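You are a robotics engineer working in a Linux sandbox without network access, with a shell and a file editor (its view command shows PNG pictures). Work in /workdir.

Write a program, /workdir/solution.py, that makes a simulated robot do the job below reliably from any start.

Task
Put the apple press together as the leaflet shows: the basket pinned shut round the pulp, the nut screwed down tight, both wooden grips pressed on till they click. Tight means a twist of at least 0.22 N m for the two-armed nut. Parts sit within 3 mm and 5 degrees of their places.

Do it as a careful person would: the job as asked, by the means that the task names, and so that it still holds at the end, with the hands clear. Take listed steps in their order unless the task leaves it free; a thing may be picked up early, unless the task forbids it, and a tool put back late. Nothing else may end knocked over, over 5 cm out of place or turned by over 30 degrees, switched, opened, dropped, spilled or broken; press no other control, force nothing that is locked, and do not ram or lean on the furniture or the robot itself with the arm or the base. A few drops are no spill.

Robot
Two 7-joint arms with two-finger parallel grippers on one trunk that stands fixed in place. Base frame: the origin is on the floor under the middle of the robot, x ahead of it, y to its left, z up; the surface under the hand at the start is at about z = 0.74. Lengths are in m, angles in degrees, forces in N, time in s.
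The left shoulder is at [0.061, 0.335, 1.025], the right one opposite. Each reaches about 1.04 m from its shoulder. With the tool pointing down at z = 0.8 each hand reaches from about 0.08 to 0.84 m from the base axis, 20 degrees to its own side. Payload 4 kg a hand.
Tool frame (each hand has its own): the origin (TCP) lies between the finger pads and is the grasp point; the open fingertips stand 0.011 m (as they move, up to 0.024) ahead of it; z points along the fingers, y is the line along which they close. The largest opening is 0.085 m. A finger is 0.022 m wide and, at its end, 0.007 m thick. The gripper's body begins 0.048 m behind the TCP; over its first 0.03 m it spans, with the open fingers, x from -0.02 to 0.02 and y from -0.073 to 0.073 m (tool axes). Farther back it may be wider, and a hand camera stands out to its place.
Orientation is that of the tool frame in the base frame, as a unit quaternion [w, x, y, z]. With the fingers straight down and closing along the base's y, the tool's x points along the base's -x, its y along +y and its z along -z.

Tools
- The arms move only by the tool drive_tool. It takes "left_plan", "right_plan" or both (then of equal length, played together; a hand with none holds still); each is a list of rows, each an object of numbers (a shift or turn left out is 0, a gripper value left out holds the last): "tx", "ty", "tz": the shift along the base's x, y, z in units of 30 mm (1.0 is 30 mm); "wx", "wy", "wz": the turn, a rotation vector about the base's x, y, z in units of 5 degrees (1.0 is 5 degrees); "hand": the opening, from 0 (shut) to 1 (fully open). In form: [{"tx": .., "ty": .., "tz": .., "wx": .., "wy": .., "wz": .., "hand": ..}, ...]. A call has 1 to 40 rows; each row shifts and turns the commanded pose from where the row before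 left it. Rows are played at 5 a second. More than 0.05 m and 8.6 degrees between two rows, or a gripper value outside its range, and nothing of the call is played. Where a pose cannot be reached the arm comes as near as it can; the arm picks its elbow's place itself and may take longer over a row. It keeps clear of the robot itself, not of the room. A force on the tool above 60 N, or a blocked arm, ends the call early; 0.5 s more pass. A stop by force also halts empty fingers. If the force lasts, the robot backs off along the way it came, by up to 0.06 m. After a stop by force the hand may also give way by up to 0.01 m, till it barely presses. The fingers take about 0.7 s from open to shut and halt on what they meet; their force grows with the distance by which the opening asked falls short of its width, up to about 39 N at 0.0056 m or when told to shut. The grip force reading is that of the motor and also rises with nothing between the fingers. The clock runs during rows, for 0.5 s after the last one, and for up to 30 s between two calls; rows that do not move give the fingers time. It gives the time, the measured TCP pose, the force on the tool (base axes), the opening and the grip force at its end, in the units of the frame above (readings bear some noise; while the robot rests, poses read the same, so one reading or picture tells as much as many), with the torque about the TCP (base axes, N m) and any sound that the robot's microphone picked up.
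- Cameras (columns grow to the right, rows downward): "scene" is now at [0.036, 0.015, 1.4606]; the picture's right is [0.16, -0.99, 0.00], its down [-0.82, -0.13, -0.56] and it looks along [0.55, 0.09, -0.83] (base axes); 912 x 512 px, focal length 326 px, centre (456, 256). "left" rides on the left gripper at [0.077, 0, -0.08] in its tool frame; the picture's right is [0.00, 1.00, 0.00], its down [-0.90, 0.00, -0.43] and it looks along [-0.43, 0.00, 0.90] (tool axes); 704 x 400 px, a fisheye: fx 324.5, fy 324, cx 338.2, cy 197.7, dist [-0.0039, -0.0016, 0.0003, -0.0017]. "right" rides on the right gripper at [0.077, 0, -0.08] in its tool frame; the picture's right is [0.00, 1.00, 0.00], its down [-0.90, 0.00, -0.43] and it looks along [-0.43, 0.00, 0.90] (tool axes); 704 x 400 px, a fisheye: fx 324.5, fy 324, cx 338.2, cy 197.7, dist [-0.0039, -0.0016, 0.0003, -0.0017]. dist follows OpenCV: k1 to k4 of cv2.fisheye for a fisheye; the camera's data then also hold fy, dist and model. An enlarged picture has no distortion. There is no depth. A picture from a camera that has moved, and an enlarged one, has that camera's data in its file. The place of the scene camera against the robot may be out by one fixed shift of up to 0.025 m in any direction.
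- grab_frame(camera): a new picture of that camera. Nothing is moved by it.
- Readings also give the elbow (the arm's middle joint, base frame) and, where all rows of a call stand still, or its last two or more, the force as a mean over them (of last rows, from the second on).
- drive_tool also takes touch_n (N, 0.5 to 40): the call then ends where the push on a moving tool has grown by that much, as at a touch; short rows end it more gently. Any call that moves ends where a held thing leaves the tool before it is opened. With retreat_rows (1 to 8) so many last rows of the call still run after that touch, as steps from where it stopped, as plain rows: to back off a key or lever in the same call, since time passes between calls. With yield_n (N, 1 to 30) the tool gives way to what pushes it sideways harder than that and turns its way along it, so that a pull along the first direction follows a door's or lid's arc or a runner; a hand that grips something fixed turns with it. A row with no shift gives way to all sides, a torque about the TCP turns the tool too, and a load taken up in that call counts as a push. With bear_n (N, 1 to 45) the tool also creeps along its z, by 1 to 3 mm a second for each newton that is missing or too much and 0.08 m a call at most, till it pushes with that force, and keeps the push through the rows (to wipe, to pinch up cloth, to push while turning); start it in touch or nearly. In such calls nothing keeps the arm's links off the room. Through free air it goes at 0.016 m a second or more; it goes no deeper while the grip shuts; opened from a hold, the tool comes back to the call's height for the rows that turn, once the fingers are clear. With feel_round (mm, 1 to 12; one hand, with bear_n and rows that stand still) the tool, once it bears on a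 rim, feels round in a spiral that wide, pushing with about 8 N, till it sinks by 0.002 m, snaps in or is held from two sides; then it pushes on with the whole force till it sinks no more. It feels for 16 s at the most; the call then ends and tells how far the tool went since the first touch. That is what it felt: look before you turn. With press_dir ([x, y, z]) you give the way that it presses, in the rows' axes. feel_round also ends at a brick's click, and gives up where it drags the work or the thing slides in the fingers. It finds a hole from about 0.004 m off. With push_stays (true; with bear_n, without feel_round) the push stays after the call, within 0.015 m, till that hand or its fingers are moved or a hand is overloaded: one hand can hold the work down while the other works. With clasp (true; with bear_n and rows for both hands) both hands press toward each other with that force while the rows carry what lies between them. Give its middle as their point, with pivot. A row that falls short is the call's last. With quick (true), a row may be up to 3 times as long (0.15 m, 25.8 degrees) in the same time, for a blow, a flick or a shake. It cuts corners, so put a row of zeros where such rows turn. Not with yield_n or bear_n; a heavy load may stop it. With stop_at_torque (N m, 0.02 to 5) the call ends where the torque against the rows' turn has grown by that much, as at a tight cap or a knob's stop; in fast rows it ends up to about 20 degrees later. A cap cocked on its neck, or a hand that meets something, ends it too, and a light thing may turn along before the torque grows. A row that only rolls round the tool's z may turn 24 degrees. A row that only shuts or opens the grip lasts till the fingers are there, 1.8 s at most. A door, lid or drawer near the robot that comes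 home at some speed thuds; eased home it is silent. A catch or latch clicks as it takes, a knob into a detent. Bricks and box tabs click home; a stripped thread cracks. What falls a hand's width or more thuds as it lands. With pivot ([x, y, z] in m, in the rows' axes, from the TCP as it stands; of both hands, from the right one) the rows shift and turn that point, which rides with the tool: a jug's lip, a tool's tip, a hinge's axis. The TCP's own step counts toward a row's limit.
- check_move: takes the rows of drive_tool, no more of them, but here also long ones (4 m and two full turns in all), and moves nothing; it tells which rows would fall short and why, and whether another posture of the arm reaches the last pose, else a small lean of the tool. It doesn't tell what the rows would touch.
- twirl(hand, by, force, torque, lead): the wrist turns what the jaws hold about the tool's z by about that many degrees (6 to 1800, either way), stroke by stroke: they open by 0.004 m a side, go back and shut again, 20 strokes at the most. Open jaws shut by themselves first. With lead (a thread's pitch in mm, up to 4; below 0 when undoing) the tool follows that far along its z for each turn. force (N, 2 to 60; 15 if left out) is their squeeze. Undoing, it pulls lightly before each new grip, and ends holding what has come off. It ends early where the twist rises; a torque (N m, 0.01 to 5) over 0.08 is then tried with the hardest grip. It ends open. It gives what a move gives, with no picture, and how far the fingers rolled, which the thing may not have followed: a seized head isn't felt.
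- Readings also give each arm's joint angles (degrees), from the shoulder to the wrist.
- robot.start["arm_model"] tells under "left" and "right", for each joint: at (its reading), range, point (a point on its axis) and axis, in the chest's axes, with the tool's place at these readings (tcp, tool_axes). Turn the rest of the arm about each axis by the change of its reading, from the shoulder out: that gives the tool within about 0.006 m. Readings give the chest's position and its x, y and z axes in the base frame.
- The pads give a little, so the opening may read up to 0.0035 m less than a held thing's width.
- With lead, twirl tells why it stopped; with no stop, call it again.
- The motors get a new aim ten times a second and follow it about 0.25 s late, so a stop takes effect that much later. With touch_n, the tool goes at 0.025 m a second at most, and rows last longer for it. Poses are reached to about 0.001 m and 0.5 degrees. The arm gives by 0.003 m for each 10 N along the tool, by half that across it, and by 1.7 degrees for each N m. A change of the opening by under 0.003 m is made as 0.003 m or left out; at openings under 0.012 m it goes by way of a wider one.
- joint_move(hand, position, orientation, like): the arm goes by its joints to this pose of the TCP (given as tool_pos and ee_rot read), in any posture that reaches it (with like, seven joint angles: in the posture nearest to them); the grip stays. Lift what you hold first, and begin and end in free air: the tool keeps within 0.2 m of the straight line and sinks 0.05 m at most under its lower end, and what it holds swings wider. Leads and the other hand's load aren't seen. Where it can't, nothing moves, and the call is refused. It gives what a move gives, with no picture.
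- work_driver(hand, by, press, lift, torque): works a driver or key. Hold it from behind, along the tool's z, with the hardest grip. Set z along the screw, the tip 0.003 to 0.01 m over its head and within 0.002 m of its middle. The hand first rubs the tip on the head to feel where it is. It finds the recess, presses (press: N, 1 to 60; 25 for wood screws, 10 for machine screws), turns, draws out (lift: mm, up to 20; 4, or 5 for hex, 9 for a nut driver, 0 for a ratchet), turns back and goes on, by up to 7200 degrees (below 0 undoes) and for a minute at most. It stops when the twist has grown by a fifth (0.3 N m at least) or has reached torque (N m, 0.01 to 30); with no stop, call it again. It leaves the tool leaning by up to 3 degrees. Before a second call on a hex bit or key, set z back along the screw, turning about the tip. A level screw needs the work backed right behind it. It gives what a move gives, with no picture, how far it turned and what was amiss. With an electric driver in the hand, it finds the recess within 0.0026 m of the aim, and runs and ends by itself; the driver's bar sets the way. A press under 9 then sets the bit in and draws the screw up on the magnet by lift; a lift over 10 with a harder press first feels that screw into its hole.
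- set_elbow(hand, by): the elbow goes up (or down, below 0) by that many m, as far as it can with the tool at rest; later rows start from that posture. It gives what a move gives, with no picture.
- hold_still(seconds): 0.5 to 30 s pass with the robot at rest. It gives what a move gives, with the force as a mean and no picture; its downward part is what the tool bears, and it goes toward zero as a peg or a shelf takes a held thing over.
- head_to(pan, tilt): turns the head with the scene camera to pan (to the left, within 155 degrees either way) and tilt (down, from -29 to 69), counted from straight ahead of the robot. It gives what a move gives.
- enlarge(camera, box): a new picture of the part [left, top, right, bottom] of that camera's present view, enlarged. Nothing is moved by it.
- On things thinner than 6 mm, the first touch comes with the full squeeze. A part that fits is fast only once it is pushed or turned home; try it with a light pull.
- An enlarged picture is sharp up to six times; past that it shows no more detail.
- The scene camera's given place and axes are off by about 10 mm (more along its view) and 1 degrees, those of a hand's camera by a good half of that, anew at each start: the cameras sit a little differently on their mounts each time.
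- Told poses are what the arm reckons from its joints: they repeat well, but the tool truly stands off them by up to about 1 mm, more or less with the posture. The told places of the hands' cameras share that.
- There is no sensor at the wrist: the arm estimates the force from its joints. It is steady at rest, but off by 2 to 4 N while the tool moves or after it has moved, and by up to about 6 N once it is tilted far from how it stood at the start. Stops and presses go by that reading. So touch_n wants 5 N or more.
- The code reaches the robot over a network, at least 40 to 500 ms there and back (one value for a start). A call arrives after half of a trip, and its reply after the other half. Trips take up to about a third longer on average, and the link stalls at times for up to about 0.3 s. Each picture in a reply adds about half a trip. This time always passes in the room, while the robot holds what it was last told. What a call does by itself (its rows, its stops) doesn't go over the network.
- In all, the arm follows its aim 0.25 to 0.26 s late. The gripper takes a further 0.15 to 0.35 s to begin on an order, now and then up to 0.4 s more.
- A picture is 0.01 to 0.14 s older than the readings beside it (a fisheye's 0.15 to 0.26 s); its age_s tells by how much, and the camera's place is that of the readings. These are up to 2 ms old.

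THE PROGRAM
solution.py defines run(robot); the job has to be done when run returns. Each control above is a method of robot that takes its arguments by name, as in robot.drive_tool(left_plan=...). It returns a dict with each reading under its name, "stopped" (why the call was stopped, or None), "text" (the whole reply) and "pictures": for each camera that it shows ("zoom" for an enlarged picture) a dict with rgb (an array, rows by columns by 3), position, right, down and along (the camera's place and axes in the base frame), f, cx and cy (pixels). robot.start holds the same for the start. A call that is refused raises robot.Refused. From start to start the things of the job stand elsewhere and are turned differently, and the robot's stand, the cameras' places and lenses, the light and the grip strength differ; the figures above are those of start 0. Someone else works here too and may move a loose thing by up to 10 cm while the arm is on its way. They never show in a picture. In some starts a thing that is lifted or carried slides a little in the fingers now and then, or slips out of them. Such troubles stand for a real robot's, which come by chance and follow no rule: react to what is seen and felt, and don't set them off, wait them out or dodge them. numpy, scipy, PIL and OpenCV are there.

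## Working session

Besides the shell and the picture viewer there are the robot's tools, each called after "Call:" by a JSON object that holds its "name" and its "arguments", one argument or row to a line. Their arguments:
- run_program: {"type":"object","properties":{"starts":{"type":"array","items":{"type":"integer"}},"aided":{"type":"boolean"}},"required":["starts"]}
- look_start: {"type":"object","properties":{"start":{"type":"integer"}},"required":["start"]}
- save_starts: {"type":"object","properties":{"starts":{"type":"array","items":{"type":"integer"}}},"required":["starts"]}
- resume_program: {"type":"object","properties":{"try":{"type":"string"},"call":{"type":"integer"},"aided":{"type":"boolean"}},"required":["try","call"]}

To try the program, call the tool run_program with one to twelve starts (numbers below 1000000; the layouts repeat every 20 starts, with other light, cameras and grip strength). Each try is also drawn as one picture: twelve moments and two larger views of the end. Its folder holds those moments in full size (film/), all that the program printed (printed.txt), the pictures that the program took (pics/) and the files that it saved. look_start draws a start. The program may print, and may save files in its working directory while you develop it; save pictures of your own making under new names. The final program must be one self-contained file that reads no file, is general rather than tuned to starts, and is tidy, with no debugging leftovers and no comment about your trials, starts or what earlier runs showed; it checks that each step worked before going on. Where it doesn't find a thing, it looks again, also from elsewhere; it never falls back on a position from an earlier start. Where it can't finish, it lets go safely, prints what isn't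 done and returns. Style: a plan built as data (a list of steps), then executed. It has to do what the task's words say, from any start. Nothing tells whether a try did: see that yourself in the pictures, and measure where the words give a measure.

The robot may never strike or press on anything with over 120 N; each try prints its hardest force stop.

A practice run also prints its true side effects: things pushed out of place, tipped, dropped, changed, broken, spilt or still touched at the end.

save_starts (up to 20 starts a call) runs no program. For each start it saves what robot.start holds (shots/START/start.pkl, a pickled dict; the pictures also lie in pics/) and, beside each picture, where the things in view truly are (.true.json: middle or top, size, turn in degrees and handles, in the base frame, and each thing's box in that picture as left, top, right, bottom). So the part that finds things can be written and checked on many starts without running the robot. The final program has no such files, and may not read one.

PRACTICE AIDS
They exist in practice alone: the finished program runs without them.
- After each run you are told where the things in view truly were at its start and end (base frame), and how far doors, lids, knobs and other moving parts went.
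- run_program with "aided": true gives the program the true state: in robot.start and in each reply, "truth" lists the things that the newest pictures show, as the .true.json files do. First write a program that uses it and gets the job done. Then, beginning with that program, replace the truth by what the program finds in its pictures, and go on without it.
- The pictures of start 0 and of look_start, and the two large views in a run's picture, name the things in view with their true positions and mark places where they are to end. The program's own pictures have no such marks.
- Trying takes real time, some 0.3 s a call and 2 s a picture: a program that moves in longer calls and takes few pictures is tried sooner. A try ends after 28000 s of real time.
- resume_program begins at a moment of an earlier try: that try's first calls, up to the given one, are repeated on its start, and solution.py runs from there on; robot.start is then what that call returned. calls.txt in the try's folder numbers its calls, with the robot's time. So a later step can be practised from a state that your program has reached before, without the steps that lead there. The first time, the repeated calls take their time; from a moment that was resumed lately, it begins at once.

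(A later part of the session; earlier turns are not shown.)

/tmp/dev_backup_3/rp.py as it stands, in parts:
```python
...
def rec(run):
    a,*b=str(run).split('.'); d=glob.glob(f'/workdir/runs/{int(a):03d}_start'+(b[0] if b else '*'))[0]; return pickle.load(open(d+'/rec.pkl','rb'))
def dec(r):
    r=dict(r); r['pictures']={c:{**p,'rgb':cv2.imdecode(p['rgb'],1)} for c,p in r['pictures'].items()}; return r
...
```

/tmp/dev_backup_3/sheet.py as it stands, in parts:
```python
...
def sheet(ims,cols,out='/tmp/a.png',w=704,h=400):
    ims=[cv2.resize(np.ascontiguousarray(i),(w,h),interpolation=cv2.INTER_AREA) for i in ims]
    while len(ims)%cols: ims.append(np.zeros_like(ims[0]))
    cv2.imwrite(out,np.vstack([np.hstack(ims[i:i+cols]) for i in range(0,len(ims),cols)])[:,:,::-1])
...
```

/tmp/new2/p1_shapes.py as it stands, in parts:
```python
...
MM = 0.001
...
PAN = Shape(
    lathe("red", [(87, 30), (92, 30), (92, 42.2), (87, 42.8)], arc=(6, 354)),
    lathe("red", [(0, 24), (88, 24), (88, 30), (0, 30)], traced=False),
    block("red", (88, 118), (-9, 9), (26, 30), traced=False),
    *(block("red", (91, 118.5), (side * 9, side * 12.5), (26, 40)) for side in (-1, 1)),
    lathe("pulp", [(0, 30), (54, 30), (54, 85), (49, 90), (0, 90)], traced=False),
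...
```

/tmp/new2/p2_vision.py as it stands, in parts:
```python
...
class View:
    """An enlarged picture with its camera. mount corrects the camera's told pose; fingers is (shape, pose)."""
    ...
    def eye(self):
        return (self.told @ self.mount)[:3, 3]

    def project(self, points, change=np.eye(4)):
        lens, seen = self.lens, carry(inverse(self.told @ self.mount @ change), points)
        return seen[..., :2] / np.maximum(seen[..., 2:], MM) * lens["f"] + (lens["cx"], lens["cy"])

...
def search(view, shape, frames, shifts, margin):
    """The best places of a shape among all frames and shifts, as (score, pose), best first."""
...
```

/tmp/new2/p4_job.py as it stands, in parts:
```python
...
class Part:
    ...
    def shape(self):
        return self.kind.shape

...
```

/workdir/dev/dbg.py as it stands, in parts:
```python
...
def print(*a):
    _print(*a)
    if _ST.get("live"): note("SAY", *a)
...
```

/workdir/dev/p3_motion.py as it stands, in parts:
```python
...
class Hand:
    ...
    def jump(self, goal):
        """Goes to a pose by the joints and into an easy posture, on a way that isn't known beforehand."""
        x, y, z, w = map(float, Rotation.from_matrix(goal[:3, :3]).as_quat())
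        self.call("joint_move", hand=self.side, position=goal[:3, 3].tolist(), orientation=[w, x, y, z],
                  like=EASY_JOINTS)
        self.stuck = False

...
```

Call:
{"name": "run_program", "arguments": {
  "starts": [124,125,126,127,128,129,130,131,132,133,134,135]
}}

```text
start 124: the program ran to its end; ended at 792 s after 384 calls; force stops 0; side effects: none; picture: runs/036_start124/film.png
truly, at the start (base frame, m): iron press pan middle [0.517, 0.098, 0.83], turned -109.0 degrees; basket half with black eyes middle [0.655, 0.327, 0.783], turned -76.0 degrees; basket half with red eyes middle [0.474, 0.347, 0.783], turned 98.0 degrees; pressing disc middle [0.599, -0.111, 0.756], turned -85.0 degrees; thick steel washer middle [0.44, -0.236, 0.744], turned -82.0 degrees; brass-headed pin middle [0.35, 0.441, 0.771], turned -117.0 degrees; dark spacer block middle [0.334, -0.027, 0.747], turned -86.0 degrees; brass-headed pin middle [0.502, 0.508, 0.771], turned -120.0 degrees; dark spacer block middle [0.456, -0.162, 0.747], turned -67.0 degrees; two-armed nut middle [0.369, -0.157, 0.76], turned -109.0 degrees; wooden grip middle [0.534, -0.236, 0.761], turned -101.0 degrees; wooden grip middle [0.537, -0.308, 0.761], turned -97.0 degrees
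truly, at the end (base frame, m): iron press pan middle [0.517, 0.098, 0.83], turned -109.0 degrees; basket half with black eyes middle [0.555, 0.085, 0.813], turned -109.0 degrees; basket half with red eyes middle [0.502, 0.102, 0.813], turned 71.0 degrees; pressing disc middle [0.599, -0.111, 0.756], turned -85.0 degrees; thick steel washer middle [0.44, -0.236, 0.744], turned -82.0 degrees; brass-headed pin middle [0.35, 0.441, 0.771], turned -117.0 degrees; dark spacer block middle [0.334, -0.027, 0.747], turned -86.0 degrees; brass-headed pin middle [0.509, 0.17, 0.782], turned 130.0 degrees; dark spacer block middle [0.456, -0.162, 0.747], turned -67.0 degrees; two-armed nut middle [0.369, -0.157, 0.76], turned -109.0 degrees; wooden grip middle [0.534, -0.236, 0.761], turned -101.0 degrees; wooden grip middle [0.537, -0.308, 0.761], turned -97.0 degrees; pin holder middle [0.502, 0.508, 0.758], turned -120.0 degrees; pin holder middle [0.35, 0.441, 0.758], turned -117.0 degrees
Setback: the first pin slipped out of the fingers.
Setback: the first pin is nowhere to be seen.
Setback: the first pin is nowhere to be seen.
Setback: the first pin is nowhere to be seen.
Setback: the first pin is nowhere to be seen.
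Setback: the first pin is nowhere to be seen.
Not done: pin one side of the basket; pin the other side of the basket; lay the disc on the pulp; put on the first spacer; put on the second spacer; put on the washer; set the nut on the thread; screw the nut down tight; set the first grip on its stud; press the first grip home; set the second grip on its stud; press the second grip home.

start 125: the program ran to its end; ended at 943 s after 390 calls; force stops 0; side effects: none; picture: runs/036_start125/film.png
truly, at the start (base frame, m): iron press pan middle [0.508, 0.085, 0.83], turned -86.0 degrees; basket half with black eyes middle [0.58, 0.302, 0.783], turned -101.0 degrees; basket half with red eyes middle [0.381, 0.331, 0.783], turned 61.0 degrees; pressing disc middle [0.543, -0.143, 0.756], turned -90.0 degrees; thick steel washer middle [0.425, -0.266, 0.744], turned -86.0 degrees; brass-headed pin middle [0.369, 0.473, 0.771], turned -78.0 degrees; dark spacer block middle [0.442, -0.062, 0.747], turned -101.0 degrees; brass-headed pin middle [0.553, 0.504, 0.771], turned -109.0 degrees; dark spacer block middle [0.398, -0.149, 0.747], turned -76.0 degrees; two-armed nut middle [0.302, -0.067, 0.76], turned -99.0 degrees; wooden grip middle [0.667, -0.198, 0.761], turned -85.0 degrees; wooden grip middle [0.476, -0.243, 0.761], turned -122.0 degrees
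truly, at the end (base frame, m): iron press pan middle [0.508, 0.086, 0.83], turned -90.0 degrees; basket half with black eyes middle [0.55, 0.086, 0.813], turned -90.0 degrees; basket half with red eyes middle [0.494, 0.087, 0.813], turned 90.0 degrees; pressing disc middle [0.521, 0.087, 0.846], turned -166.0 degrees; thick steel washer middle [0.522, 0.087, 0.896], turned -86.0 degrees; brass-headed pin middle [0.523, 0.166, 0.838], turned 166.0 degrees; dark spacer block middle [0.522, 0.087, 0.869], turned -82.0 degrees; brass-headed pin middle [0.521, 0.007, 0.838], turned 136.0 degrees; dark spacer block middle [0.522, 0.086, 0.884], turned -62.0 degrees; two-armed nut middle [0.522, 0.086, 0.92], turned -62.0 degrees; wooden grip middle [0.546, 0.04, 0.941], turned -4.0 degrees; wooden grip middle [0.498, 0.132, 0.941], turned -140.0 degrees; pin holder middle [0.369, 0.473, 0.758], turned -78.0 degrees; pin holder middle [0.553, 0.504, 0.758], turned -109.0 degrees
The press is put together.

start 126: the program ran to its end; ended at 948 s after 406 calls; force stops 0; side effects: none; picture: runs/036_start126/film.png
truly, at the start (base frame, m): iron press pan middle [0.444, 0.064, 0.83], turned -88.0 degrees; basket half with black eyes middle [0.567, 0.305, 0.783], turned -93.0 degrees; basket half with red eyes middle [0.34, 0.278, 0.783], turned 85.0 degrees; pressing disc middle [0.569, -0.127, 0.756], turned -109.0 degrees; thick steel washer middle [0.436, -0.218, 0.744], turned -108.0 degrees; brass-headed pin middle [0.484, 0.428, 0.771], turned -89.0 degrees; dark spacer block middle [0.441, -0.073, 0.747], turned -97.0 degrees; brass-headed pin middle [0.417, 0.501, 0.771], turned -104.0 degrees; dark spacer block middle [0.433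, -0.149, 0.747], turned -101.0 degrees; two-armed nut middle [0.359, -0.168, 0.76], turned -85.0 degrees; wooden grip middle [0.589, -0.259, 0.761], turned -118.0 degrees; wooden grip middle [0.497, -0.302, 0.761], turned -111.0 degrees; leaflet middle [0.798, 0.163, 0.873], turned -92.0 degrees; pin holder middle [0.484, 0.428, 0.758], turned -89.0 degrees
truly, at the end (base frame, m): iron press pan middle [0.521, 0.104, 0.83], turned -89.0 degrees; basket half with black eyes middle [0.563, 0.103, 0.813], turned -89.0 degrees; basket half with red eyes middle [0.507, 0.103, 0.813], turned 91.0 degrees; pressing disc middle [0.535, 0.104, 0.846], turned -55.0 degrees; thick steel washer middle [0.535, 0.104, 0.896], turned -58.0 degrees; brass-headed pin middle [0.536, 0.023, 0.838], turned 162.0 degrees; dark spacer block middle [0.536, 0.103, 0.884], turned -75.0 degrees; brass-headed pin middle [0.533, 0.182, 0.838], turned 138.0 degrees; dark spacer block middle [0.536, 0.104, 0.869], turned -116.0 degrees; two-armed nut middle [0.535, 0.104, 0.92], turned 152.0 degrees; wooden grip middle [0.489, 0.128, 0.941], turned -140.0 degrees; wooden grip middle [0.581, 0.08, 0.941], turned -23.0 degrees; pin holder middle [0.417, 0.5, 0.758], turned -104.0 degrees; pin holder middle [0.485, 0.428, 0.758], turned -89.0 degrees
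Setback: the pictures of the right camera don't agree on the pan.
The press is put together.

start 127: the program ran to its end; ended at 1007 s after 397 calls; force stops 0; side effects: none; picture: runs/036_start127/film.png
truly, at the start (base frame, m): iron press pan middle [0.505, 0.102, 0.83], turned -98.0 degrees; basket half with black eyes middle [0.589, 0.314, 0.783], turned -96.0 degrees; basket half with red eyes middle [0.377, 0.33, 0.783], turned 108.0 degrees; pressing disc middle [0.608, -0.125, 0.756], turned -102.0 degrees; thick steel washer middle [0.408, -0.234, 0.744], turned -82.0 degrees; brass-headed pin middle [0.398, 0.482, 0.771], turned -104.0 degrees; dark spacer block middle [0.474, -0.043, 0.747], turned -91.0 degrees; brass-headed pin middle [0.568, 0.529, 0.771], turned -74.0 degrees; dark spacer block middle [0.459, -0.152, 0.747], turned -86.0 degrees; two-armed nut middle [0.341, -0.096, 0.76], turned -87.0 degrees; wooden grip middle [0.485, -0.283, 0.761], turned -79.0 degrees; wooden grip middle [0.627, -0.272, 0.761], turned -128.0 degrees; leaflet middle [0.773, 0.173, 0.873], turned -84.0 degrees; pin holder middle [0.398, 0.482, 0.758], turned -104.0 degrees
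truly, at the end (base frame, m): iron press pan middle [0.505, 0.102, 0.83], turned -98.0 degrees; basket half with black eyes middle [0.546, 0.095, 0.813], turned -98.0 degrees; basket half with red eyes middle [0.491, 0.104, 0.813], turned 82.0 degrees; pressing disc middle [0.518, 0.1, 0.846], turned -173.0 degrees; thick steel washer middle [0.52, 0.101, 0.896], turned -72.0 degrees; brass-headed pin middle [0.507, 0.02, 0.838], turned 131.0 degrees; dark spacer block middle [0.519, 0.101, 0.884], turned -61.0 degrees; brass-headed pin middle [0.529, 0.178, 0.838], turned 159.0 degrees; dark spacer block middle [0.519, 0.1, 0.869], turned -77.0 degrees; two-armed nut middle [0.519, 0.1, 0.92], turned -169.0 degrees; wooden grip middle [0.468, 0.09, 0.941], turned -36.0 degrees; wooden grip middle [0.57, 0.11, 0.941], turned -34.0 degrees; pin holder middle [0.398, 0.482, 0.758], turned -104.0 degrees; pin holder middle [0.568, 0.529, 0.758], turned -74.0 degrees
The press is put together.

start 128: the program ran to its end; ended at 1024 s after 394 calls; force stops 0; side effects: none; picture: runs/036_start128/film.png
truly, at the start (base frame, m): iron press pan middle [0.47, 0.122, 0.83], turned -91.0 degrees; basket half with black eyes middle [0.591, 0.351, 0.783], turned -86.0 degrees; basket half with red eyes middle [0.372, 0.319, 0.783], turned 95.0 degrees; pressing disc middle [0.545, -0.09, 0.756], turned -88.0 degrees; thick steel washer middle [0.419, -0.211, 0.744], turned -90.0 degrees; brass-headed pin middle [0.466, 0.526, 0.771], turned -121.0 degrees; dark spacer block middle [0.415, -0.062, 0.747], turned -74.0 degrees; brass-headed pin middle [0.553, 0.511, 0.771], turned -111.0 degrees; dark spacer block middle [0.435, -0.149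, 0.747], turned -92.0 degrees; two-armed nut middle [0.293, -0.126, 0.76], turned -88.0 degrees; wooden grip middle [0.485, -0.275, 0.761], turned -105.0 degrees; wooden grip middle [0.548, -0.21, 0.761], turned -72.0 degrees; leaflet middle [0.772, -0.008, 0.873], turned -106.0 degrees; pin holder middle [0.553, 0.511, 0.758], turned -111.0 degrees; pin holder middle [0.466, 0.526, 0.758], turned -121.0 degrees
truly, at the end (base frame, m): iron press pan middle [0.471, 0.123, 0.83], turned -94.0 degrees; basket half with black eyes middle [0.513, 0.119, 0.813], turned -94.0 degrees; basket half with red eyes middle [0.456, 0.123, 0.813], turned 86.0 degrees; pressing disc middle [0.485, 0.122, 0.846], turned -159.0 degrees; thick steel washer middle [0.484, 0.122, 0.896], turned -50.0 degrees; brass-headed pin middle [0.49, 0.201, 0.838], turned 115.0 degrees; dark spacer block middle [0.484, 0.123, 0.884], turned -56.0 degrees; brass-headed pin middle [0.479, 0.041, 0.838], turned 135.0 degrees; dark spacer block middle [0.484, 0.123, 0.869], turned -64.0 degrees; two-armed nut middle [0.484, 0.122, 0.92], turned -172.0 degrees; wooden grip middle [0.536, 0.129, 0.941], turned 10.0 degrees; wooden grip middle [0.433, 0.114, 0.941], turned -39.0 degrees; pin holder middle [0.466, 0.526, 0.758], turned -121.0 degrees; pin holder middle [0.553, 0.511, 0.758], turned -111.0 degrees
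The press is put together.

start 129: the program ran to its end; ended at 1180 s after 504 calls; force stops 0; side effects: none; picture: runs/036_start129/film.png
truly, at the start (base frame, m): iron press pan middle [0.479, 0.092, 0.83], turned -83.0 degrees; basket half with black eyes middle [0.602, 0.351, 0.783], turned -79.0 degrees; basket half with red eyes middle [0.4, 0.339, 0.783], turned 51.0 degrees; pressing disc middle [0.582, -0.123, 0.756], turned -91.0 degrees; thick steel washer middle [0.343, -0.214, 0.744], turned -110.0 degrees; brass-headed pin middle [0.373, 0.516, 0.771], turned -103.0 degrees; dark spacer block middle [0.389, -0.068, 0.747], turned -85.0 degrees; brass-headed pin middle [0.645, 0.508, 0.771], turned -74.0 degrees; dark spacer block middle [0.462, -0.16, 0.747], turned -106.0 degrees; two-armed nut middle [0.3, -0.022, 0.76], turned -97.0 degrees; wooden grip middle [0.551, -0.229, 0.761], turned -122.0 degrees; wooden grip middle [0.548, -0.288, 0.761], turned -88.0 degrees; leaflet middle [0.771, 0.091, 0.873], turned -91.0 degrees; pin holder middle [0.373, 0.516, 0.758], turned -103.0 degrees; pin holder middle [0.645, 0.508, 0.758], turned -74.0 degrees
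truly, at the end (base frame, m): iron press pan middle [0.48, 0.092, 0.83], turned -83.0 degrees; basket half with black eyes middle [0.521, 0.097, 0.813], turned -83.0 degrees; basket half with red eyes middle [0.466, 0.09, 0.813], turned 97.0 degrees; pressing disc middle [0.492, 0.094, 0.846], turned -113.0 degrees; thick steel washer middle [0.493, 0.094, 0.896], turned -100.0 degrees; brass-headed pin middle [0.483, 0.173, 0.838], turned -49.0 degrees; dark spacer block middle [0.493, 0.093, 0.884], turned -90.0 degrees; brass-headed pin middle [0.504, 0.014, 0.838], turned 112.0 degrees; dark spacer block middle [0.493, 0.093, 0.869], turned -98.0 degrees; two-armed nut middle [0.493, 0.094, 0.92], turned -52.0 degrees; wooden grip middle [0.525, 0.053, 0.941], turned -116.0 degrees; wooden grip middle [0.461, 0.135, 0.941], turned 106.0 degrees; pin holder middle [0.373, 0.516, 0.758], turned -103.0 degrees; pin holder middle [0.645, 0.508, 0.758], turned -74.0 degrees
Setback: the first pin slipped out of the fingers.
Setback: the second pin slipped out of the fingers.
Setback: the fingers missed the disc.
Setback: the second grip slipped out of the fingers.
The press is put together.

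start 130: the program ran to its end; ended at 927 s after 420 calls; force stops 0; side effects: none; picture: runs/036_start130/film.png
truly, at the start (base frame, m): iron press pan middle [0.419, 0.082, 0.83], turned -79.0 degrees; basket half with black eyes middle [0.524, 0.339, 0.783], turned -76.0 degrees; basket half with red eyes middle [0.349, 0.343, 0.783], turned 104.0 degrees; pressing disc middle [0.567, -0.133, 0.756], turned -85.0 degrees; thick steel washer middle [0.442, -0.257, 0.744], turned -96.0 degrees; brass-headed pin middle [0.412, 0.515, 0.771], turned -100.0 degrees; dark spacer block middle [0.449, -0.075, 0.747], turned -87.0 degrees; brass-headed pin middle [0.585, 0.509, 0.771], turned -78.0 degrees; dark spacer block middle [0.455, -0.158, 0.747], turned -96.0 degrees; two-armed nut middle [0.357, -0.145, 0.76], turned -127.0 degrees; wooden grip middle [0.588, -0.238, 0.761], turned -65.0 degrees; wooden grip middle [0.555, -0.333, 0.761], turned -118.0 degrees; leaflet middle [0.794, 0.006, 0.873], turned -92.0 degrees
truly, at the end (base frame, m): iron press pan middle [0.42, 0.083, 0.83], turned -79.0 degrees; basket half with black eyes middle [0.461, 0.09, 0.813], turned -79.0 degrees; basket half with red eyes middle [0.406, 0.079, 0.813], turned 101.0 degrees; pressing disc middle [0.433, 0.086, 0.846], turned 34.0 degrees; thick steel washer middle [0.434, 0.085, 0.896], turned -59.0 degrees; brass-headed pin middle [0.448, 0.006, 0.838], turned 149.0 degrees; dark spacer block middle [0.433, 0.086, 0.884], turned -101.0 degrees; brass-headed pin middle [0.418, 0.163, 0.838], turned 179.0 degrees; dark spacer block middle [0.433, 0.085, 0.869], turned -84.0 degrees; two-armed nut middle [0.433, 0.085, 0.92], turned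 -163.0 degrees; wooden grip middle [0.482, 0.1, 0.941], turned -37.0 degrees; wooden grip middle [0.383, 0.07, 0.941], turned -67.0 degrees; pin holder middle [0.412, 0.515, 0.758], turned -100.0 degrees; pin holder middle [0.585, 0.509, 0.758], turned -78.0 degrees
Setback: the fingers missed the washer.
The press is put together.

start 131: the program ran to its end; ended at 1025 s after 411 calls; force stops 0; side effects: none; picture: runs/036_start131/film.png
truly, at the start (base frame, m): iron press pan middle [0.436, 0.118, 0.83], turned -79.0 degrees; basket half with black eyes middle [0.582, 0.336, 0.783], turned -103.0 degrees; basket half with red eyes middle [0.458, 0.346, 0.783], turned 85.0 degrees; pressing disc middle [0.569, -0.135, 0.756], turned -99.0 degrees; thick steel washer middle [0.445, -0.23, 0.744], turned -90.0 degrees; brass-headed pin middle [0.355, 0.468, 0.771], turned -115.0 degrees; dark spacer block middle [0.459, -0.049, 0.747], turned -88.0 degrees; brass-headed pin middle [0.638, 0.489, 0.771], turned -88.0 degrees; dark spacer block middle [0.459, -0.123, 0.747], turned -84.0 degrees; two-armed nut middle [0.36, -0.114, 0.76], turned -90.0 degrees; wooden grip middle [0.676, -0.177, 0.761], turned -129.0 degrees; wooden grip middle [0.59, -0.247, 0.761], turned -94.0 degrees; leaflet middle [0.785, 0.088, 0.873], turned -100.0 degrees
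truly, at the end (base frame, m): iron press pan middle [0.436, 0.118, 0.83], turned -79.0 degrees; basket half with black eyes middle [0.477, 0.125, 0.813], turned -80.0 degrees; basket half with red eyes middle [0.421, 0.115, 0.813], turned 100.0 degrees; pressing disc middle [0.45, 0.121, 0.846], turned 13.0 degrees; thick steel washer middle [0.449, 0.121, 0.896], turned -66.0 degrees; brass-headed pin middle [0.463, 0.04, 0.838], turned 136.0 degrees; dark spacer block middle [0.449, 0.121, 0.884], turned -109.0 degrees; brass-headed pin middle [0.435, 0.198, 0.838], turned -178.0 degrees; dark spacer block middle [0.449, 0.121, 0.869], turned -94.0 degrees; two-armed nut middle [0.449, 0.12, 0.92], turned -154.0 degrees; wooden grip middle [0.402, 0.098, 0.941], turned -16.0 degrees; wooden grip middle [0.496, 0.143, 0.941], turned 6.0 degrees; pin holder middle [0.355, 0.468, 0.758], turned -115.0 degrees; pin holder middle [0.638, 0.489, 0.758], turned -88.0 degrees
Setback: the second spacer slipped out of the fingers.
The press is put together.

start 132: the program ran to its end; ended at 913 s after 411 calls; force stops 0; side effects: none; picture: runs/036_start132/film.png
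truly, at the start (base frame, m): iron press pan middle [0.45, 0.098, 0.83], turned -91.0 degrees; basket half with black eyes middle [0.65, 0.337, 0.783], turned -64.0 degrees; basket half with red eyes middle [0.338, 0.332, 0.783], turned 88.0 degrees; pressing disc middle [0.552, -0.118, 0.756], turned -98.0 degrees; thick steel washer middle [0.383, -0.207, 0.744], turned -56.0 degrees; brass-headed pin middle [0.532, 0.386, 0.771], turned -84.0 degrees; dark spacer block middle [0.381, -0.04, 0.747], turned -86.0 degrees; brass-headed pin middle [0.669, 0.489, 0.771], turned -83.0 degrees; dark spacer block middle [0.444, -0.127, 0.747], turned -85.0 degrees; two-armed nut middle [0.305, -0.1, 0.76], turned -76.0 degrees; wooden grip middle [0.531, -0.237, 0.761], turned -86.0 degrees; wooden grip middle [0.554, -0.33, 0.761], turned -53.0 degrees; pin holder middle [0.532, 0.386, 0.758], turned -84.0 degrees; leaflet middle [0.742, -0.013, 0.873], turned -86.0 degrees
truly, at the end (base frame, m): iron press pan middle [0.449, 0.1, 0.83], turned -95.0 degrees; basket half with black eyes middle [0.49, 0.095, 0.813], turned -95.0 degrees; basket half with red eyes middle [0.434, 0.1, 0.813], turned 85.0 degrees; pressing disc middle [0.462, 0.098, 0.846], turned -53.0 degrees; thick steel washer middle [0.463, 0.099, 0.896], turned -44.0 degrees; brass-headed pin middle [0.455, 0.018, 0.838], turned 174.0 degrees; dark spacer block middle [0.462, 0.098, 0.884], turned -166.0 degrees; brass-headed pin middle [0.469, 0.178, 0.838], turned 175.0 degrees; dark spacer block middle [0.463, 0.098, 0.869], turned -77.0 degrees; two-armed nut middle [0.462, 0.098, 0.92], turned -157.0 degrees; wooden grip middle [0.414, 0.078, 0.941], turned -51.0 degrees; wooden grip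 middle [0.51, 0.119, 0.941], turned 60.0 degrees; pin holder middle [0.532, 0.387, 0.758], turned -84.0 degrees
Setback: the second spacer isn't where it was.
The press is put together.

start 133: the program ran to its end; ended at 1129 s after 412 calls; force stops 0; side effects: none; picture: runs/036_start133/film.png
truly, at the start (base frame, m): iron press pan middle [0.53, 0.089, 0.83], turned -93.0 degrees; basket half with black eyes middle [0.538, 0.343, 0.783], turned -113.0 degrees; basket half with red eyes middle [0.379, 0.351, 0.783], turned 86.0 degrees; pressing disc middle [0.562, -0.104, 0.756], turned -84.0 degrees; thick steel washer middle [0.4, -0.211, 0.744], turned -88.0 degrees; brass-headed pin middle [0.469, 0.515, 0.771], turned -118.0 degrees; dark spacer block middle [0.362, -0.021, 0.747], turned -100.0 degrees; brass-headed pin middle [0.656, 0.501, 0.771], turned -84.0 degrees; dark spacer block middle [0.399, -0.124, 0.747], turned -95.0 degrees; two-armed nut middle [0.325, -0.137, 0.76], turned -92.0 degrees; wooden grip middle [0.606, -0.235, 0.761], turned -76.0 degrees; wooden grip middle [0.654, -0.237, 0.761], turned -101.0 degrees; leaflet middle [0.787, 0.089, 0.873], turned -98.0 degrees; pin holder middle [0.469, 0.515, 0.758], turned -118.0 degrees; pin holder middle [0.656, 0.501, 0.758], turned -84.0 degrees
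truly, at the end (base frame, m): iron press pan middle [0.53, 0.09, 0.83], turned -95.0 degrees; basket half with black eyes middle [0.572, 0.086, 0.813], turned -96.0 degrees; basket half with red eyes middle [0.516, 0.091, 0.813], turned 85.0 degrees; pressing disc middle [0.545, 0.089, 0.846], turned -39.0 degrees; thick steel washer middle [0.545, 0.088, 0.896], turned -94.0 degrees; brass-headed pin middle [0.536, 0.008, 0.838], turned 120.0 degrees; dark spacer block middle [0.544, 0.088, 0.869], turned -71.0 degrees; brass-headed pin middle [0.552, 0.168, 0.838], turned 166.0 degrees; dark spacer block middle [0.545, 0.087, 0.884], turned -84.0 degrees; two-armed nut middle [0.544, 0.088, 0.92], turned -65.0 degrees; wooden grip middle [0.522, 0.135, 0.941], turned 19.0 degrees; wooden grip middle [0.566, 0.041, 0.941], turned -27.0 degrees; pin holder middle [0.469, 0.515, 0.758], turned -118.0 degrees; pin holder middle [0.656, 0.503, 0.758], turned -84.0 degrees
Setback: the fingers missed the red-eyed half.
The press is put together.

start 134: the program ran to its end; ended at 968 s after 404 calls; force stops 0; side effects: none; picture: runs/036_start134/film.png
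truly, at the start (base frame, m): iron press pan middle [0.491, 0.072, 0.83], turned -95.0 degrees; basket half with black eyes middle [0.606, 0.346, 0.783], turned -72.0 degrees; basket half with red eyes middle [0.365, 0.347, 0.783], turned 90.0 degrees; pressing disc middle [0.57, -0.137, 0.756], turned -83.0 degrees; thick steel washer middle [0.464, -0.28, 0.744], turned -53.0 degrees; brass-headed pin middle [0.458, 0.375, 0.771], turned -71.0 degrees; dark spacer block middle [0.436, -0.077, 0.747], turned -98.0 degrees; brass-headed pin middle [0.475, 0.515, 0.771], turned -76.0 degrees; dark spacer block middle [0.447, -0.175, 0.747], turned -88.0 degrees; two-armed nut middle [0.333, -0.114, 0.76], turned -99.0 degrees; wooden grip middle [0.53, -0.228, 0.761], turned -110.0 degrees; wooden grip middle [0.636, -0.311, 0.761], turned -112.0 degrees; pin holder middle [0.458, 0.375, 0.758], turned -71.0 degrees; leaflet middle [0.826, 0.112, 0.873], turned -87.0 degrees
truly, at the end (base frame, m): iron press pan middle [0.491, 0.073, 0.83], turned -95.0 degrees; basket half with black eyes middle [0.532, 0.069, 0.813], turned -94.0 degrees; basket half with red eyes middle [0.476, 0.074, 0.813], turned 85.0 degrees; pressing disc middle [0.505, 0.072, 0.846], turned -147.0 degrees; thick steel washer middle [0.505, 0.072, 0.896], turned -31.0 degrees; brass-headed pin middle [0.498, -0.008, 0.838], turned -167.0 degrees; dark spacer block middle [0.504, 0.072, 0.869], turned -84.0 degrees; brass-headed pin middle [0.511, 0.151, 0.838], turned 163.0 degrees; dark spacer block middle [0.505, 0.071, 0.884], turned -78.0 degrees; two-armed nut middle [0.505, 0.071, 0.92], turned -154.0 degrees; wooden grip middle [0.458, 0.049, 0.941], turned -85.0 degrees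; wooden grip middle [0.552, 0.094, 0.941], turned -123.0 degrees; pin holder middle [0.475, 0.516, 0.758], turned -76.0 degrees; pin holder middle [0.458, 0.376, 0.758], turned -71.0 degrees
The press is put together.

start 135: the program ran to its end; ended at 1001 s after 413 calls; force stops 0; side effects: none; picture: runs/036_start135/film.png
truly, at the start (base frame, m): iron press pan middle [0.476, 0.099, 0.83], turned -117.0 degrees; basket half with black eyes middle [0.547, 0.336, 0.783], turned -81.0 degrees; basket half with red eyes middle [0.345, 0.354, 0.783], turned 89.0 degrees; pressing disc middle [0.604, -0.111, 0.756], turned -98.0 degrees; thick steel washer middle [0.371, -0.138, 0.744], turned -90.0 degrees; brass-headed pin middle [0.358, 0.516, 0.771], turned -73.0 degrees; dark spacer block middle [0.451, -0.081, 0.747], turned -83.0 degrees; brass-headed pin middle [0.448, 0.446, 0.771], turned -104.0 degrees; dark spacer block middle [0.476, -0.192, 0.747], turned -71.0 degrees; two-armed nut middle [0.294, -0.027, 0.76], turned -86.0 degrees; wooden grip middle [0.48, -0.27, 0.761], turned -121.0 degrees; wooden grip middle [0.632, -0.267, 0.761], turned -99.0 degrees; pin holder middle [0.448, 0.446, 0.758], turned -104.0 degrees
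truly, at the end (base frame, m): iron press pan middle [0.477, 0.099, 0.83], turned -117.0 degrees; basket half with black eyes middle [0.513, 0.08, 0.813], turned -117.0 degrees; basket half with red eyes middle [0.463, 0.105, 0.813], turned 63.0 degrees; pressing disc middle [0.489, 0.093, 0.846], turned -90.0 degrees; thick steel washer middle [0.489, 0.093, 0.896], turned -90.0 degrees; brass-headed pin middle [0.524, 0.164, 0.838], turned -54.0 degrees; dark spacer block middle [0.489, 0.093, 0.884], turned -57.0 degrees; brass-headed pin middle [0.452, 0.021, 0.838], turned 126.0 degrees; dark spacer block middle [0.488, 0.093, 0.869], turned -66.0 degrees; two-armed nut middle [0.489, 0.093, 0.92], turned -145.0 degrees; wooden grip middle [0.531, 0.123, 0.941], turned -6.0 degrees; wooden grip middle [0.446, 0.063, 0.941], turned -56.0 degrees; pin holder middle [0.358, 0.516, 0.758], turned -73.0 degrees; pin holder middle [0.448, 0.446, 0.758], turned -104.0 degrees
Setback: the first grip isn't where it was.
The press is put together.
```

```bash
cd /workdir && ls runs/036_start124 | head -20; ls runs/036_start124/pics | wc -l; sed -n 1,3p runs/036_start124/calls.txt | cut -c1-250; grep -n -i "left the tool\|slip" runs/036_start124/calls.txt runs/031_start101/calls.txt runs/036_start129/calls.txt | cut -c1-250 | head; awk 'NR>=100 && NR<=150' runs/036_start124/calls.txt | cut -c1-130
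```

```text
calls.txt
film
film.png
pics
printed.txt
solution.py
348
1 6.7 s drive_tool
2 12.4 s drive_tool
3 13.3 s drive_tool
100 202.5 s drive_tool
101 202.7 s enlarge
102 204.3 s drive_tool
103 204.6 s enlarge
104 205.1 s enlarge
105 206.8 s drive_tool
106 208.5 s drive_tool
107 208.7 s enlarge
108 210.4 s drive_tool
109 210.6 s enlarge
110 211.2 s enlarge
111 212.8 s drive_tool
112 214.7 s drive_tool
113 214.9 s enlarge
114 216.5 s drive_tool
115 216.7 s enlarge
116 217.2 s enlarge
117 218.9 s drive_tool
118 220.8 s drive_tool
119 220.9 s enlarge
120 222.6 s drive_tool
121 222.8 s enlarge
122 223.4 s enlarge
123 225.0 s drive_tool
124 227.5 s drive_tool
125 227.7 s enlarge
126 229.8 s drive_tool
127 231.3 s drive_tool
128 233.8 s drive_tool
129 235.5 s drive_tool
130 235.7 s enlarge
131 239.7 s drive_tool
132 245.1 s drive_tool
133 245.3 s enlarge
134 247.1 s drive_tool
135 250.2 s drive_tool
136 251.5 s drive_tool
137 251.7 s enlarge
138 253.9 s drive_tool
139 259.3 s drive_tool
140 262.5 s drive_tool
141 264.4 s drive_tool
142 264.6 s enlarge
143 264.9 s enlarge
144 267.8 s enlarge
145 268.7 s enlarge
146 269.6 s enlarge
147 274.3 s drive_tool
148 279.2 s drive_tool
149 279.4 s enlarge
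150 283.2 s drive_tool
```

```bash
cd /workdir/dev && cat > t42.py <<'EOF'
import glob,re,sys,numpy as np
for run in sys.argv[1:]:
  for d in sorted(glob.glob(f'/workdir/runs/{run}_start*')):
    L=open(d+'/log.txt').read().split('\n'); pan=None; ev=[]
    for l in L:
        m=re.search(r'fit #\d+ PAN q (\S+) \[ *(\S+) +(\S+) +(\S+) *\] yaw (\S+)',l)
        if m and float(m[1])>.55: pan=(float(m[2]),float(m[3]),float(m[5]))
        if 'CHAOS' in l: ev.append(['',''])
        m=re.search(r'TRUTH brass-headed pin \[ *(\S+) +(\S+) +(\S+) *\] tilt (\S+) yaw (\S+)',l)
        if m and ev and len(ev[-1][0])<1:
            x,y,z=map(float,m.groups()[:3]); r=np.hypot(x-pan[0],y-pan[1]); az=(np.degrees(np.arctan2(y-pan[1],x-pan[0]))-pan[2]+180)%360-180
            if not(abs(z-771)<2 and m[4]=='0'): ev[-1][0]='r%.0f az%.0f z%.0f t%s'%(r,az,z-740,m[4])
        if 'SAY' in l and ev:
            for k,c in (('nowhere','N'),("can't get",'G'),('missed','m'),('stopped','s'),('OK','+'),('FAILED','!'),('TIME','!'),("isn't where",'w')):
                if k in l: ev[-1][1]+=c
    print(d[-11:],' | '.join(' '.join(e) for e in ev))
EOF
python t42.py 034 035
```

```text
/034_start1 r80 az91 z98 t0 + | r170 az-84 z7 t90  | r149 az-88 z7 t90 +
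034_start10 r131 az95 z7 t90 GmGwG! | r80 az-92 z42 t102 mGGGG!
034_start13 r59 az65 z127 t68  | r230 az17 z7 t90 + | r284 az-114 z7 t90 +
034_start15 r79 az-23 z43 t102 mmmsG! | r77 az-93 z98 t0 +
034_start16 r225 az81 z7 t90  | r134 az-150 z7 t90 ssss! | r125 az-87 z26 t18 mGGs+
034_start19 r176 az-91 z7 t85  | r176 az113 z21 t90 ssss! | r169 az-97 z7 t90  | r83 az-90 z98 t0 +
/034_start2 r198 az57 z7 t90 GGGGG! | r202 az-102 z7 t90  | r166 az-118 z7 t90 +
/034_start3 r78 az-34 z57 t180 sssss! | r89 az-81 z47 t115 +
/034_start5 r72 az92 z99 t10 NN! | r38 az-176 z97 t90 NN!
/034_start6 r79 az90 z98 t0 + | r80 az-91 z98 t0 +
/034_start7 r127 az-88 z7 t90  | r57 az90 z110 t4 NN! | r78 az-89 z98 t0 +
/034_start8 r69 az89 z100 t22 + | r97 az-131 z7 t90 GGGGG!
035_start40 r136 az-101 z7 t90  | r201 az-135 z27 t178  | r80 az-88 z98 t0 + | r128 az-56 z7 t90  | r148 az-99 z7 t90  | r161 az-85 z7 t90 +
035_start41 r163 az-47 z7 t90  | r279 az-96 z7 t90 G | r186 az-112 z7 t90 + | r113 az-100 z7 t90 GGGGG!
035_start42 r86 az-91 z46 t113 GNNGN!
035_start43 r126 az-92 z7 t90  | r238 az-125 z7 t90 mmGGG!
035_start44 r135 az-72 z7 t90  | r146 az-65 z7 t90 + | r127 az-10 z7 t90 GGGGG!
035_start45 r70 az-82 z57 t180 GGGGG!
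035_start46 r90 az-91 z58 t140 NNNNN!
035_start47 r144 az-91 z7 t90  | r325 az-96 z7 t90 + | r85 az-42 z7 t90 GGssG!
035_start48 r91 az-111 z48 t116 NNNNN!
035_start49 r138 az-87 z7 t90  | r262 az-144 z25 t142 NNNN!
035_start50 r89 az-93 z58 t141 NNNNN!
035_start51 r122 az-108 z7 t90  | r126 az-127 z7 t90 ss | r233 az-163 z7 t90 + | r112 az-78 z7 t90  | r43 az88 z97 t90 NNN!
```

```bash
cd /workdir/dev && sed -n 60,225p p2_vision.py; sed -n 5,40p rp.py; cat sheet.py
```

```text
    def likeness(self, colour):
        """How well each pixel agrees with a colour, from 0 to 1."""
        if colour not in self.maps:
            middle, spread = np.array(COLOURS[colour], np.float32)
            self.maps[colour] = 1 / (1 + ((((self.features - middle) / spread) ** 2).sum(2) / 7) ** 3)
        return self.maps[colour]


@dataclass
class Edges:
    """Points on the visible edges of a shape; rim marks those on its outline."""
    points: np.ndarray
    outward: np.ndarray
    colours: np.ndarray
    rim: np.ndarray


def some(items, most):
    """About so many of the items, spread evenly but in step with no pattern among them."""
    return items[np.arange(len(items)) * 0.618034 % 1 * len(items) < most]


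def visible_edges(view, shape, frame, most, blockers=()):
    eye = carry(inverse(frame), view.eye)
    rays = unit(eye - shape.points)
    left, right = (rays * shape.left).sum(1), (rays * shape.right).sum(1)
    rim = left * right < 0
    crease = (np.minimum(left, right) > 0.1) & ((shape.left * shape.right).sum(1) < 0.8)
    across = np.cross(shape.tangents, rays)
    chosen = np.flatnonzero((rim | crease) & (np.linalg.norm(across, axis=1) > 0.25))
    chosen = chosen[view.shows(carry(frame, shape.points[chosen]))] if blockers else chosen
    chosen = some(chosen, most)
    for other, place in [(shape, frame), *blockers]:
        there = inverse(place) @ frame
        chosen = chosen[~other.hides(carry(there, eye), carry(there, shape.points[chosen]))]
    across = unit(across[chosen])
    across *= np.sign((across * (shape.left + shape.right)[chosen]).sum(1) + 1e-9)[:, None]
    return Edges(shape.points[chosen], across, shape.edge_colours[chosen], rim[chosen])


def contrast(view, shape, frame, shifts, margin):
    """For each shift of a shape: how well each of its colours ends, and the table begins, along its outline."""
    edges = visible_edges(view, shape, frame, 300)
    eye = carry(inverse(frame), view.eye)
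    inside, outside = (edges.points + side * margin * edges.outward for side in (-1, 1))
    outline = edges.rim & shape.hides(eye, 2 * inside - eye) & ~shape.hides(eye, 2 * outside - eye)
    # Upright steel mirrors the table, so it only counts where there is nothing else.
    colours = set(edges.colours[outline]) - {"steel"} or set(edges.colours[outline])
    scores, weights = [np.zeros(len(shifts))], [1e-6]
    for colour in sorted(colours):
        group = np.flatnonzero(outline & (edges.colours == colour))
        weights.append(np.sqrt(len(group)))
        group = some(group, 32)
        inner, outer = (view.project(carry(frame, side[group]) + shifts[:, None]) for side in (inside, outside))
        own, other = view.likeness(colour), (1 - view.likeness(colour) + view.likeness("table")) / 2
        scores.append(np.log((sample(own, inner) * sample(other, outer)).mean(1) + 0.02))
    return np.exp(np.average(scores, 0, weights)) * bool(colours)


def grid(reach=0, step=1):
    """Level shifts on a square lattice that reaches so far each way."""
    ticks = step * np.arange(-round(reach / step), round(reach / step) + 1)
    return np.stack(np.meshgrid(ticks, ticks, 0), -1).reshape(-1, 3)


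def search(view, shape, frames, shifts, margin):
    """The best places of a shape among all frames and shifts, as (score, pose), best first."""
    found = []
    for frame in frames:
        scores = contrast(view, shape, frame, shifts, margin)
        for _ in range(3):
            best = scores.argmax()
            found.append((scores[best], pose(shifts[best]) @ frame))
            scores[np.linalg.norm(shifts - shifts[best], axis=1) < shape.radius] = -1
    distinct = []
    for score, frame in sorted(found, key=lambda item: -item[0]):
        middle = carry(frame, shape.middle)
        if all(np.linalg.norm(middle - carry(other, shape.middle)) > 0.6 * shape.radius for _, other in distinct):
            distinct.append((score, frame))
    return distinct


def match_edges(view, frame, edges, reach):
    """Looks across each edge for the picture's own. Gives pixels, normals, pixels a metre and strengths."""
    points = carry(frame, edges.points)
    pixels = view.project(points)
    normals = (view.project(carry(frame, edges.points + MM * edges.outward)) - pixels) / MM
    scales = np.linalg.norm(normals, axis=1)
    normals = unit(normals)
    width = max(reach * np.median(scales), 1.5)
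    steps = np.arange(-int(2 * width) - 8, int(2 * width) + 9) / 2
    line = pixels[:, None] + normals[:, None] * steps[:, None]
    rgb = sample(view.rgb, line)
    slope = np.linalg.norm(np.roll(rgb, -2, 1) - np.roll(rgb, 2, 1), axis=2)
    slope[:, :2] = slope[:, -2:] = 0
    strength = slope / (0.05 * rgb.mean(2) + 4)
    peak = (slope >= np.roll(slope, 1, 1)) & (slope >= np.roll(slope, -1, 1)) & (abs(steps) <= width)
    score = peak * strength ** 2 / (strength ** 2 + 1)
    for colour in np.unique(edges.colours):
        group = edges.colours == colour
        own = sample(view.likeness(colour) - 0.5 * view.likeness("table"), line[group])
        score[group] *= 0.6 + 0.25 * np.roll(own, 6, 1) - 0.15 * np.roll(own, -6, 1) * edges.rim[group, None]
    rows, best = np.arange(len(points)), (score * np.exp(-(steps / width) ** 2)).argmax(1).clip(1, len(steps) - 2)
    before, at, after = (slope[rows, best + i] for i in (-1, 0, 1))
    offsets = steps[best] + np.clip((before - after) / np.minimum(before - 2 * at + after, -1e-6), -1, 1) / 4
    return pixels + normals * offsets[:, None], normals, scales, score[rows, best] * view.shows(points)


@dataclass
class Fit:
    """A pose, the share of the shape's edges that the pictures bear out, and the camera's correction."""
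    frame: np.ndarray
    quality: float
    change: np.ndarray


def refine(views, shape, start, spread, axes=np.eye(4), blockers=(), reach=4 * MM, mount_spread=(0,) * 6):
    """Fits a shape's edges to pictures. spread: how far it may shift (mm) and turn about the given axes."""
    centre = axes.copy()
    centre[:3, 3] = carry(start, shape.middle)
    spreads = np.array([*spread, *mount_spread]) * np.tile([MM, MM, MM, 1, 1, 1], 2)
    free = np.eye(12)[spreads > 0] * spreads

    def unpack(values):
        v = values @ free
        return centre @ pose(v[:3], v[3:6]) @ inverse(centre) @ start, pose(v[6:9], v[9:])

    def misses(values):
        frame, change = unpack(values)
        return np.concatenate([((view.project(carry(frame, edges.points), change) - pixels) * normals).sum(1) / scales
                               for view, edges, (pixels, normals, scales, _) in matches])

    values = np.zeros(len(free))
    for width in np.repeat(np.geomspace(reach, 0.8 * MM, 5), 2):
        frame, change = unpack(values)
        matches = []
        for view in views:
            moved = copy(view)
            moved.mount = view.mount @ change
            edges = visible_edges(moved, shape, frame, 700, [view.fingers, *blockers])
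            if len(edges.points) < 8:
                return Fit(start, 0, np.eye(4))
            matches.append((view, edges, match_edges(moved, frame, edges, width)))
        scales, strengths = (np.concatenate([match[2][i] for match in matches]) for i in (2, 3))
        noise = np.maximum(width / 3, 0.6 / scales)
        slopes = np.array([misses(values + 1e-3 * step) - misses(values) for step in np.eye(len(free))]).T * 1e3
        for _ in range(3):
            miss = misses(values)
            weights = strengths / (noise ** 2 + miss ** 2) * 60 * len(views) / len(miss)
            pulls = slopes.T * weights
            values -= np.linalg.solve(pulls @ slopes + np.eye(len(free)), pulls @ miss + values)
    agreed = np.minimum(strengths / 0.4, 1) * (abs(misses(values)) < 0.4 * MM + 0.7 / scales)
    frame, change = unpack(values)
    return Fit(frame, agreed.mean(), change)


def locate_pan(views, around, reach):
    """The pan's pose, to a few mm, from pictures whose cameras may disagree by as much."""
    places = [search(view, PAN, [around], grid(reach, 3 * MM), 6 * MM)[0][1][:3, 3] for view in views]
    spout = max(range(0, 360, 3), key=lambda yaw: sum(
        contrast(view, SPOUT, pose(place, yaw * Z), grid(), 5 * MM)[0] for view, place in zip(views, places)))
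    return pose(np.mean(places, 0), spout * Z)
from sheet import sheet
_ST['log']='/tmp/replay.txt'
def rec(run):
    a,*b=str(run).split('.'); d=glob.glob(f'/workdir/runs/{int(a):03d}_start'+(b[0] if b else '*'))[0]; return pickle.load(open(d+'/rec.pkl','rb'))
def dec(r):
    r=dict(r); r['pictures']={c:{**p,'rgb':cv2.imdecode(p['rgb'],1)} for c,p in r['pictures'].items()}; return r
def overlay(v,items,up=1,blockers=()):
    im=cv2.resize(v.lens['rgb'],None,fx=up,fy=up,interpolation=cv2.INTER_CUBIC)
    im=(255*(im/255.)**.75).astype(np.uint8)
    for s,T,*col in items:
        e=visible_edges(v,s,T,3000,[v.fingers,*blockers] if v.fingers else [])
        for (x,y),r in zip(v.project(carry(T,e.points)),e.rim): cv2.circle(im,(int((x+.5)*up),int((y+.5)*up)),1,col[0] if col else (0,255,255) if r else (255,255,0),-1)
    return im
class Stop(BaseException): pass
class Fake:
    Refused=RuntimeError
    def __init__(s,run,until=10**9): s.start,s.rec=rec(run); s.i=0; s.until=until
    def __getattr__(s,name):
        def f(**k):
            if s.i>=min(len(s.rec),s.until): raise Stop('end')
            n,kk,r=s.rec[s.i]; s.i+=1
            if n!=name: raise Stop(f'diverged at {s.i}: {n} vs {name}')
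            return dec(r)
        return f
def replay(run_no,until=10**9):
    F=[]; open(_ST['log'],'w'); _ST.update(n=0,rec=[],hook=lambda views,shape,start,fit,a,k:F.append(dict(n=_ST['n'],views=views,shape=shape,start=start,fit=fit,a=a,k=k,truth=_ST['truth'])))
    try: run(Fake(run_no,until))
    except Stop as e: print(e)
    return F
def show(F,ns,cols=3,w=640):
    ims=[]
    for n in ns:
        L=[f for f in F if f['n']==n]; by={}
        for f in L:
            if id(f['shape']) not in by or f['fit'].quality>by[id(f['shape'])]['fit'].quality: by[id(f['shape'])]=f
        v=L[0]['views'][-1]; im=overlay(v,[])
import sys,pickle,cv2,numpy as np,glob
def load(run):
    return pickle.load(open(glob.glob(f'/workdir/runs/{int(run):03d}_*/shots.pkl')[0],'rb'))
def sheet(ims,cols,out='/tmp/a.png',w=704,h=400):
    ims=[cv2.resize(np.ascontiguousarray(i),(w,h),interpolation=cv2.INTER_AREA) for i in ims]
    while len(ims)%cols: ims.append(np.zeros_like(ims[0]))
    cv2.imwrite(out,np.vstack([np.hstack(ims[i:i+cols]) for i in range(0,len(ims),cols)])[:,:,::-1])
if __name__=='__main__':
    S=load(sys.argv[1]); idx=[int(i) for i in sys.argv[3].split(',')] if len(sys.argv)>3 else range(len(S))
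    sheet([S[i]['rgb'] for i in idx],int(sys.argv[2]))
```

```bash
cd /workdir && for s in 46:456:153 48:515:205 50:418:173; do IFS=: read n x y <<< "$s"; echo "-- $n"; awk '$1>225' runs/035_start$n/log.txt | grep -E "> evidence|> inspect" | python3 -c "
import sys,re
k=0
for l in sys.stdin:
    m=re.search(r'\[ *(\S+) +(\S+) +(\S+) *\]',l)
    if m and abs(float(m[1])-$x)<22 and abs(float(m[2])-$y)<22:
        k+=1
        if k<9: print(l.strip().replace('second pin ','').replace(\"{'doubt': 0.15}\",'D')[:95])
print(k)"; done
```

```text
-- 46
0
-- 48
262.1   > evidence 0.00 q 0.89 score 0.12 share 0.68 tilt 90 [511. 200. 778.] D cpu 0.0
278.1   > evidence 0.16 q 0.94 score 0.17 share 0.34 tilt 89 [499. 217. 747.] D cpu 0.0
388.1   > evidence 0.00 q 1.00 score 0.13 share 0.34 tilt 90 [518. 204. 747.] D cpu 0.0
408.6   > evidence 0.00 q 0.86 score 0.12 share 0.69 tilt 89 [511. 201. 777.] D cpu 0.0
558.5   > evidence 0.17 q 1.00 score 0.17 share 0.34 tilt 89 [498. 217. 747.] D cpu 0.0
647.3   > evidence 0.00 q 0.98 score 0.12 share 0.34 tilt 89 [518. 204. 747.] D cpu 0.0
665.3   > evidence 0.00 q 0.86 score 0.12 share 0.69 tilt 90 [511. 200. 777.] D cpu 0.0
685.5   > evidence 0.15 q 0.99 score 0.16 share 0.34 tilt 89 [499. 217. 747.] D cpu 0.0
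9
-- 50
238.6   > evidence 0.00 q 0.23 score 0.15 share 0.42 tilt 90 [437. 173. 747.] D cpu 0.0
528.4   > evidence 0.00 q 0.24 score 0.13 share 0.42 tilt 91 [437. 174. 747.] D cpu 0.0
645.2   > evidence 0.00 q 0.22 score 0.12 share 0.42 tilt 90 [437. 174. 747.] D cpu 0.0
791.5   > inspect False [414.57 164.44 893.85] tilt 0 cpu 4.4
4
```

```bash
cd /workdir/dev && cat > t43.py <<'EOF'
from rp import *
# wide views of the gutter hunts, cropped round the true pin
CASES={'35.46':(456,153,798),'35.48':(515,205,788),'35.50':(418,173,798),'35.42':(397,180,786)}
ims=[]
for run,p in CASES.items():
    st,R=rec(run); p=np.array(p)*MM; got=[]
    t0=[i for i,(n,k,r) in enumerate(R) if 'left the tool' in r['text']][0]
    for i,(n,k,r) in enumerate(R[t0:],t0):
        if n=='enlarge':
            P=r['pictures']['zoom']
            if P['position'][2]>1.17 and np.linalg.norm(P['position'][:2]-p[:2])<.16 and all(np.linalg.norm(np.array(P['position'])-g)>.02 for g in got) and len(got)<3:
                got.append(np.array(P['position'])); P=dec(r)['pictures']['zoom']; v=View(P,np.eye(4),np.array([120,150,120]),None); x,y=v.project(p).astype(int)
                im=cv2.getRectSubPix(P['rgb'],(180,180),(float(x),float(y))); im=cv2.resize((255*(im/255.)**.75).astype(np.uint8),(300,300)); cv2.putText(im,f'{run}:{i+1} {P["rgb"].shape[0]}',(5,20),0,.5,(255,255,255),1); ims.append(im)
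    while len(ims)%3: ims.append(np.zeros((300,300,3),np.uint8))
sheet(ims,6,w=250,h=250)
EOF
python t43.py
```

```text
Traceback (most recent call last):
  File "/workdir/dev/t43.py", line 7, in <module>
    t0=[i for i,(n,k,r) in enumerate(R) if 'left the tool' in r['text']][0]
       ~~~~~~~~~~~~~~~~~~~~~~~~~~~~~~~~~~~~~~~~~~~~~~~~~~~~~~~~~~~~~~~~~^^^
IndexError: list index out of range
```

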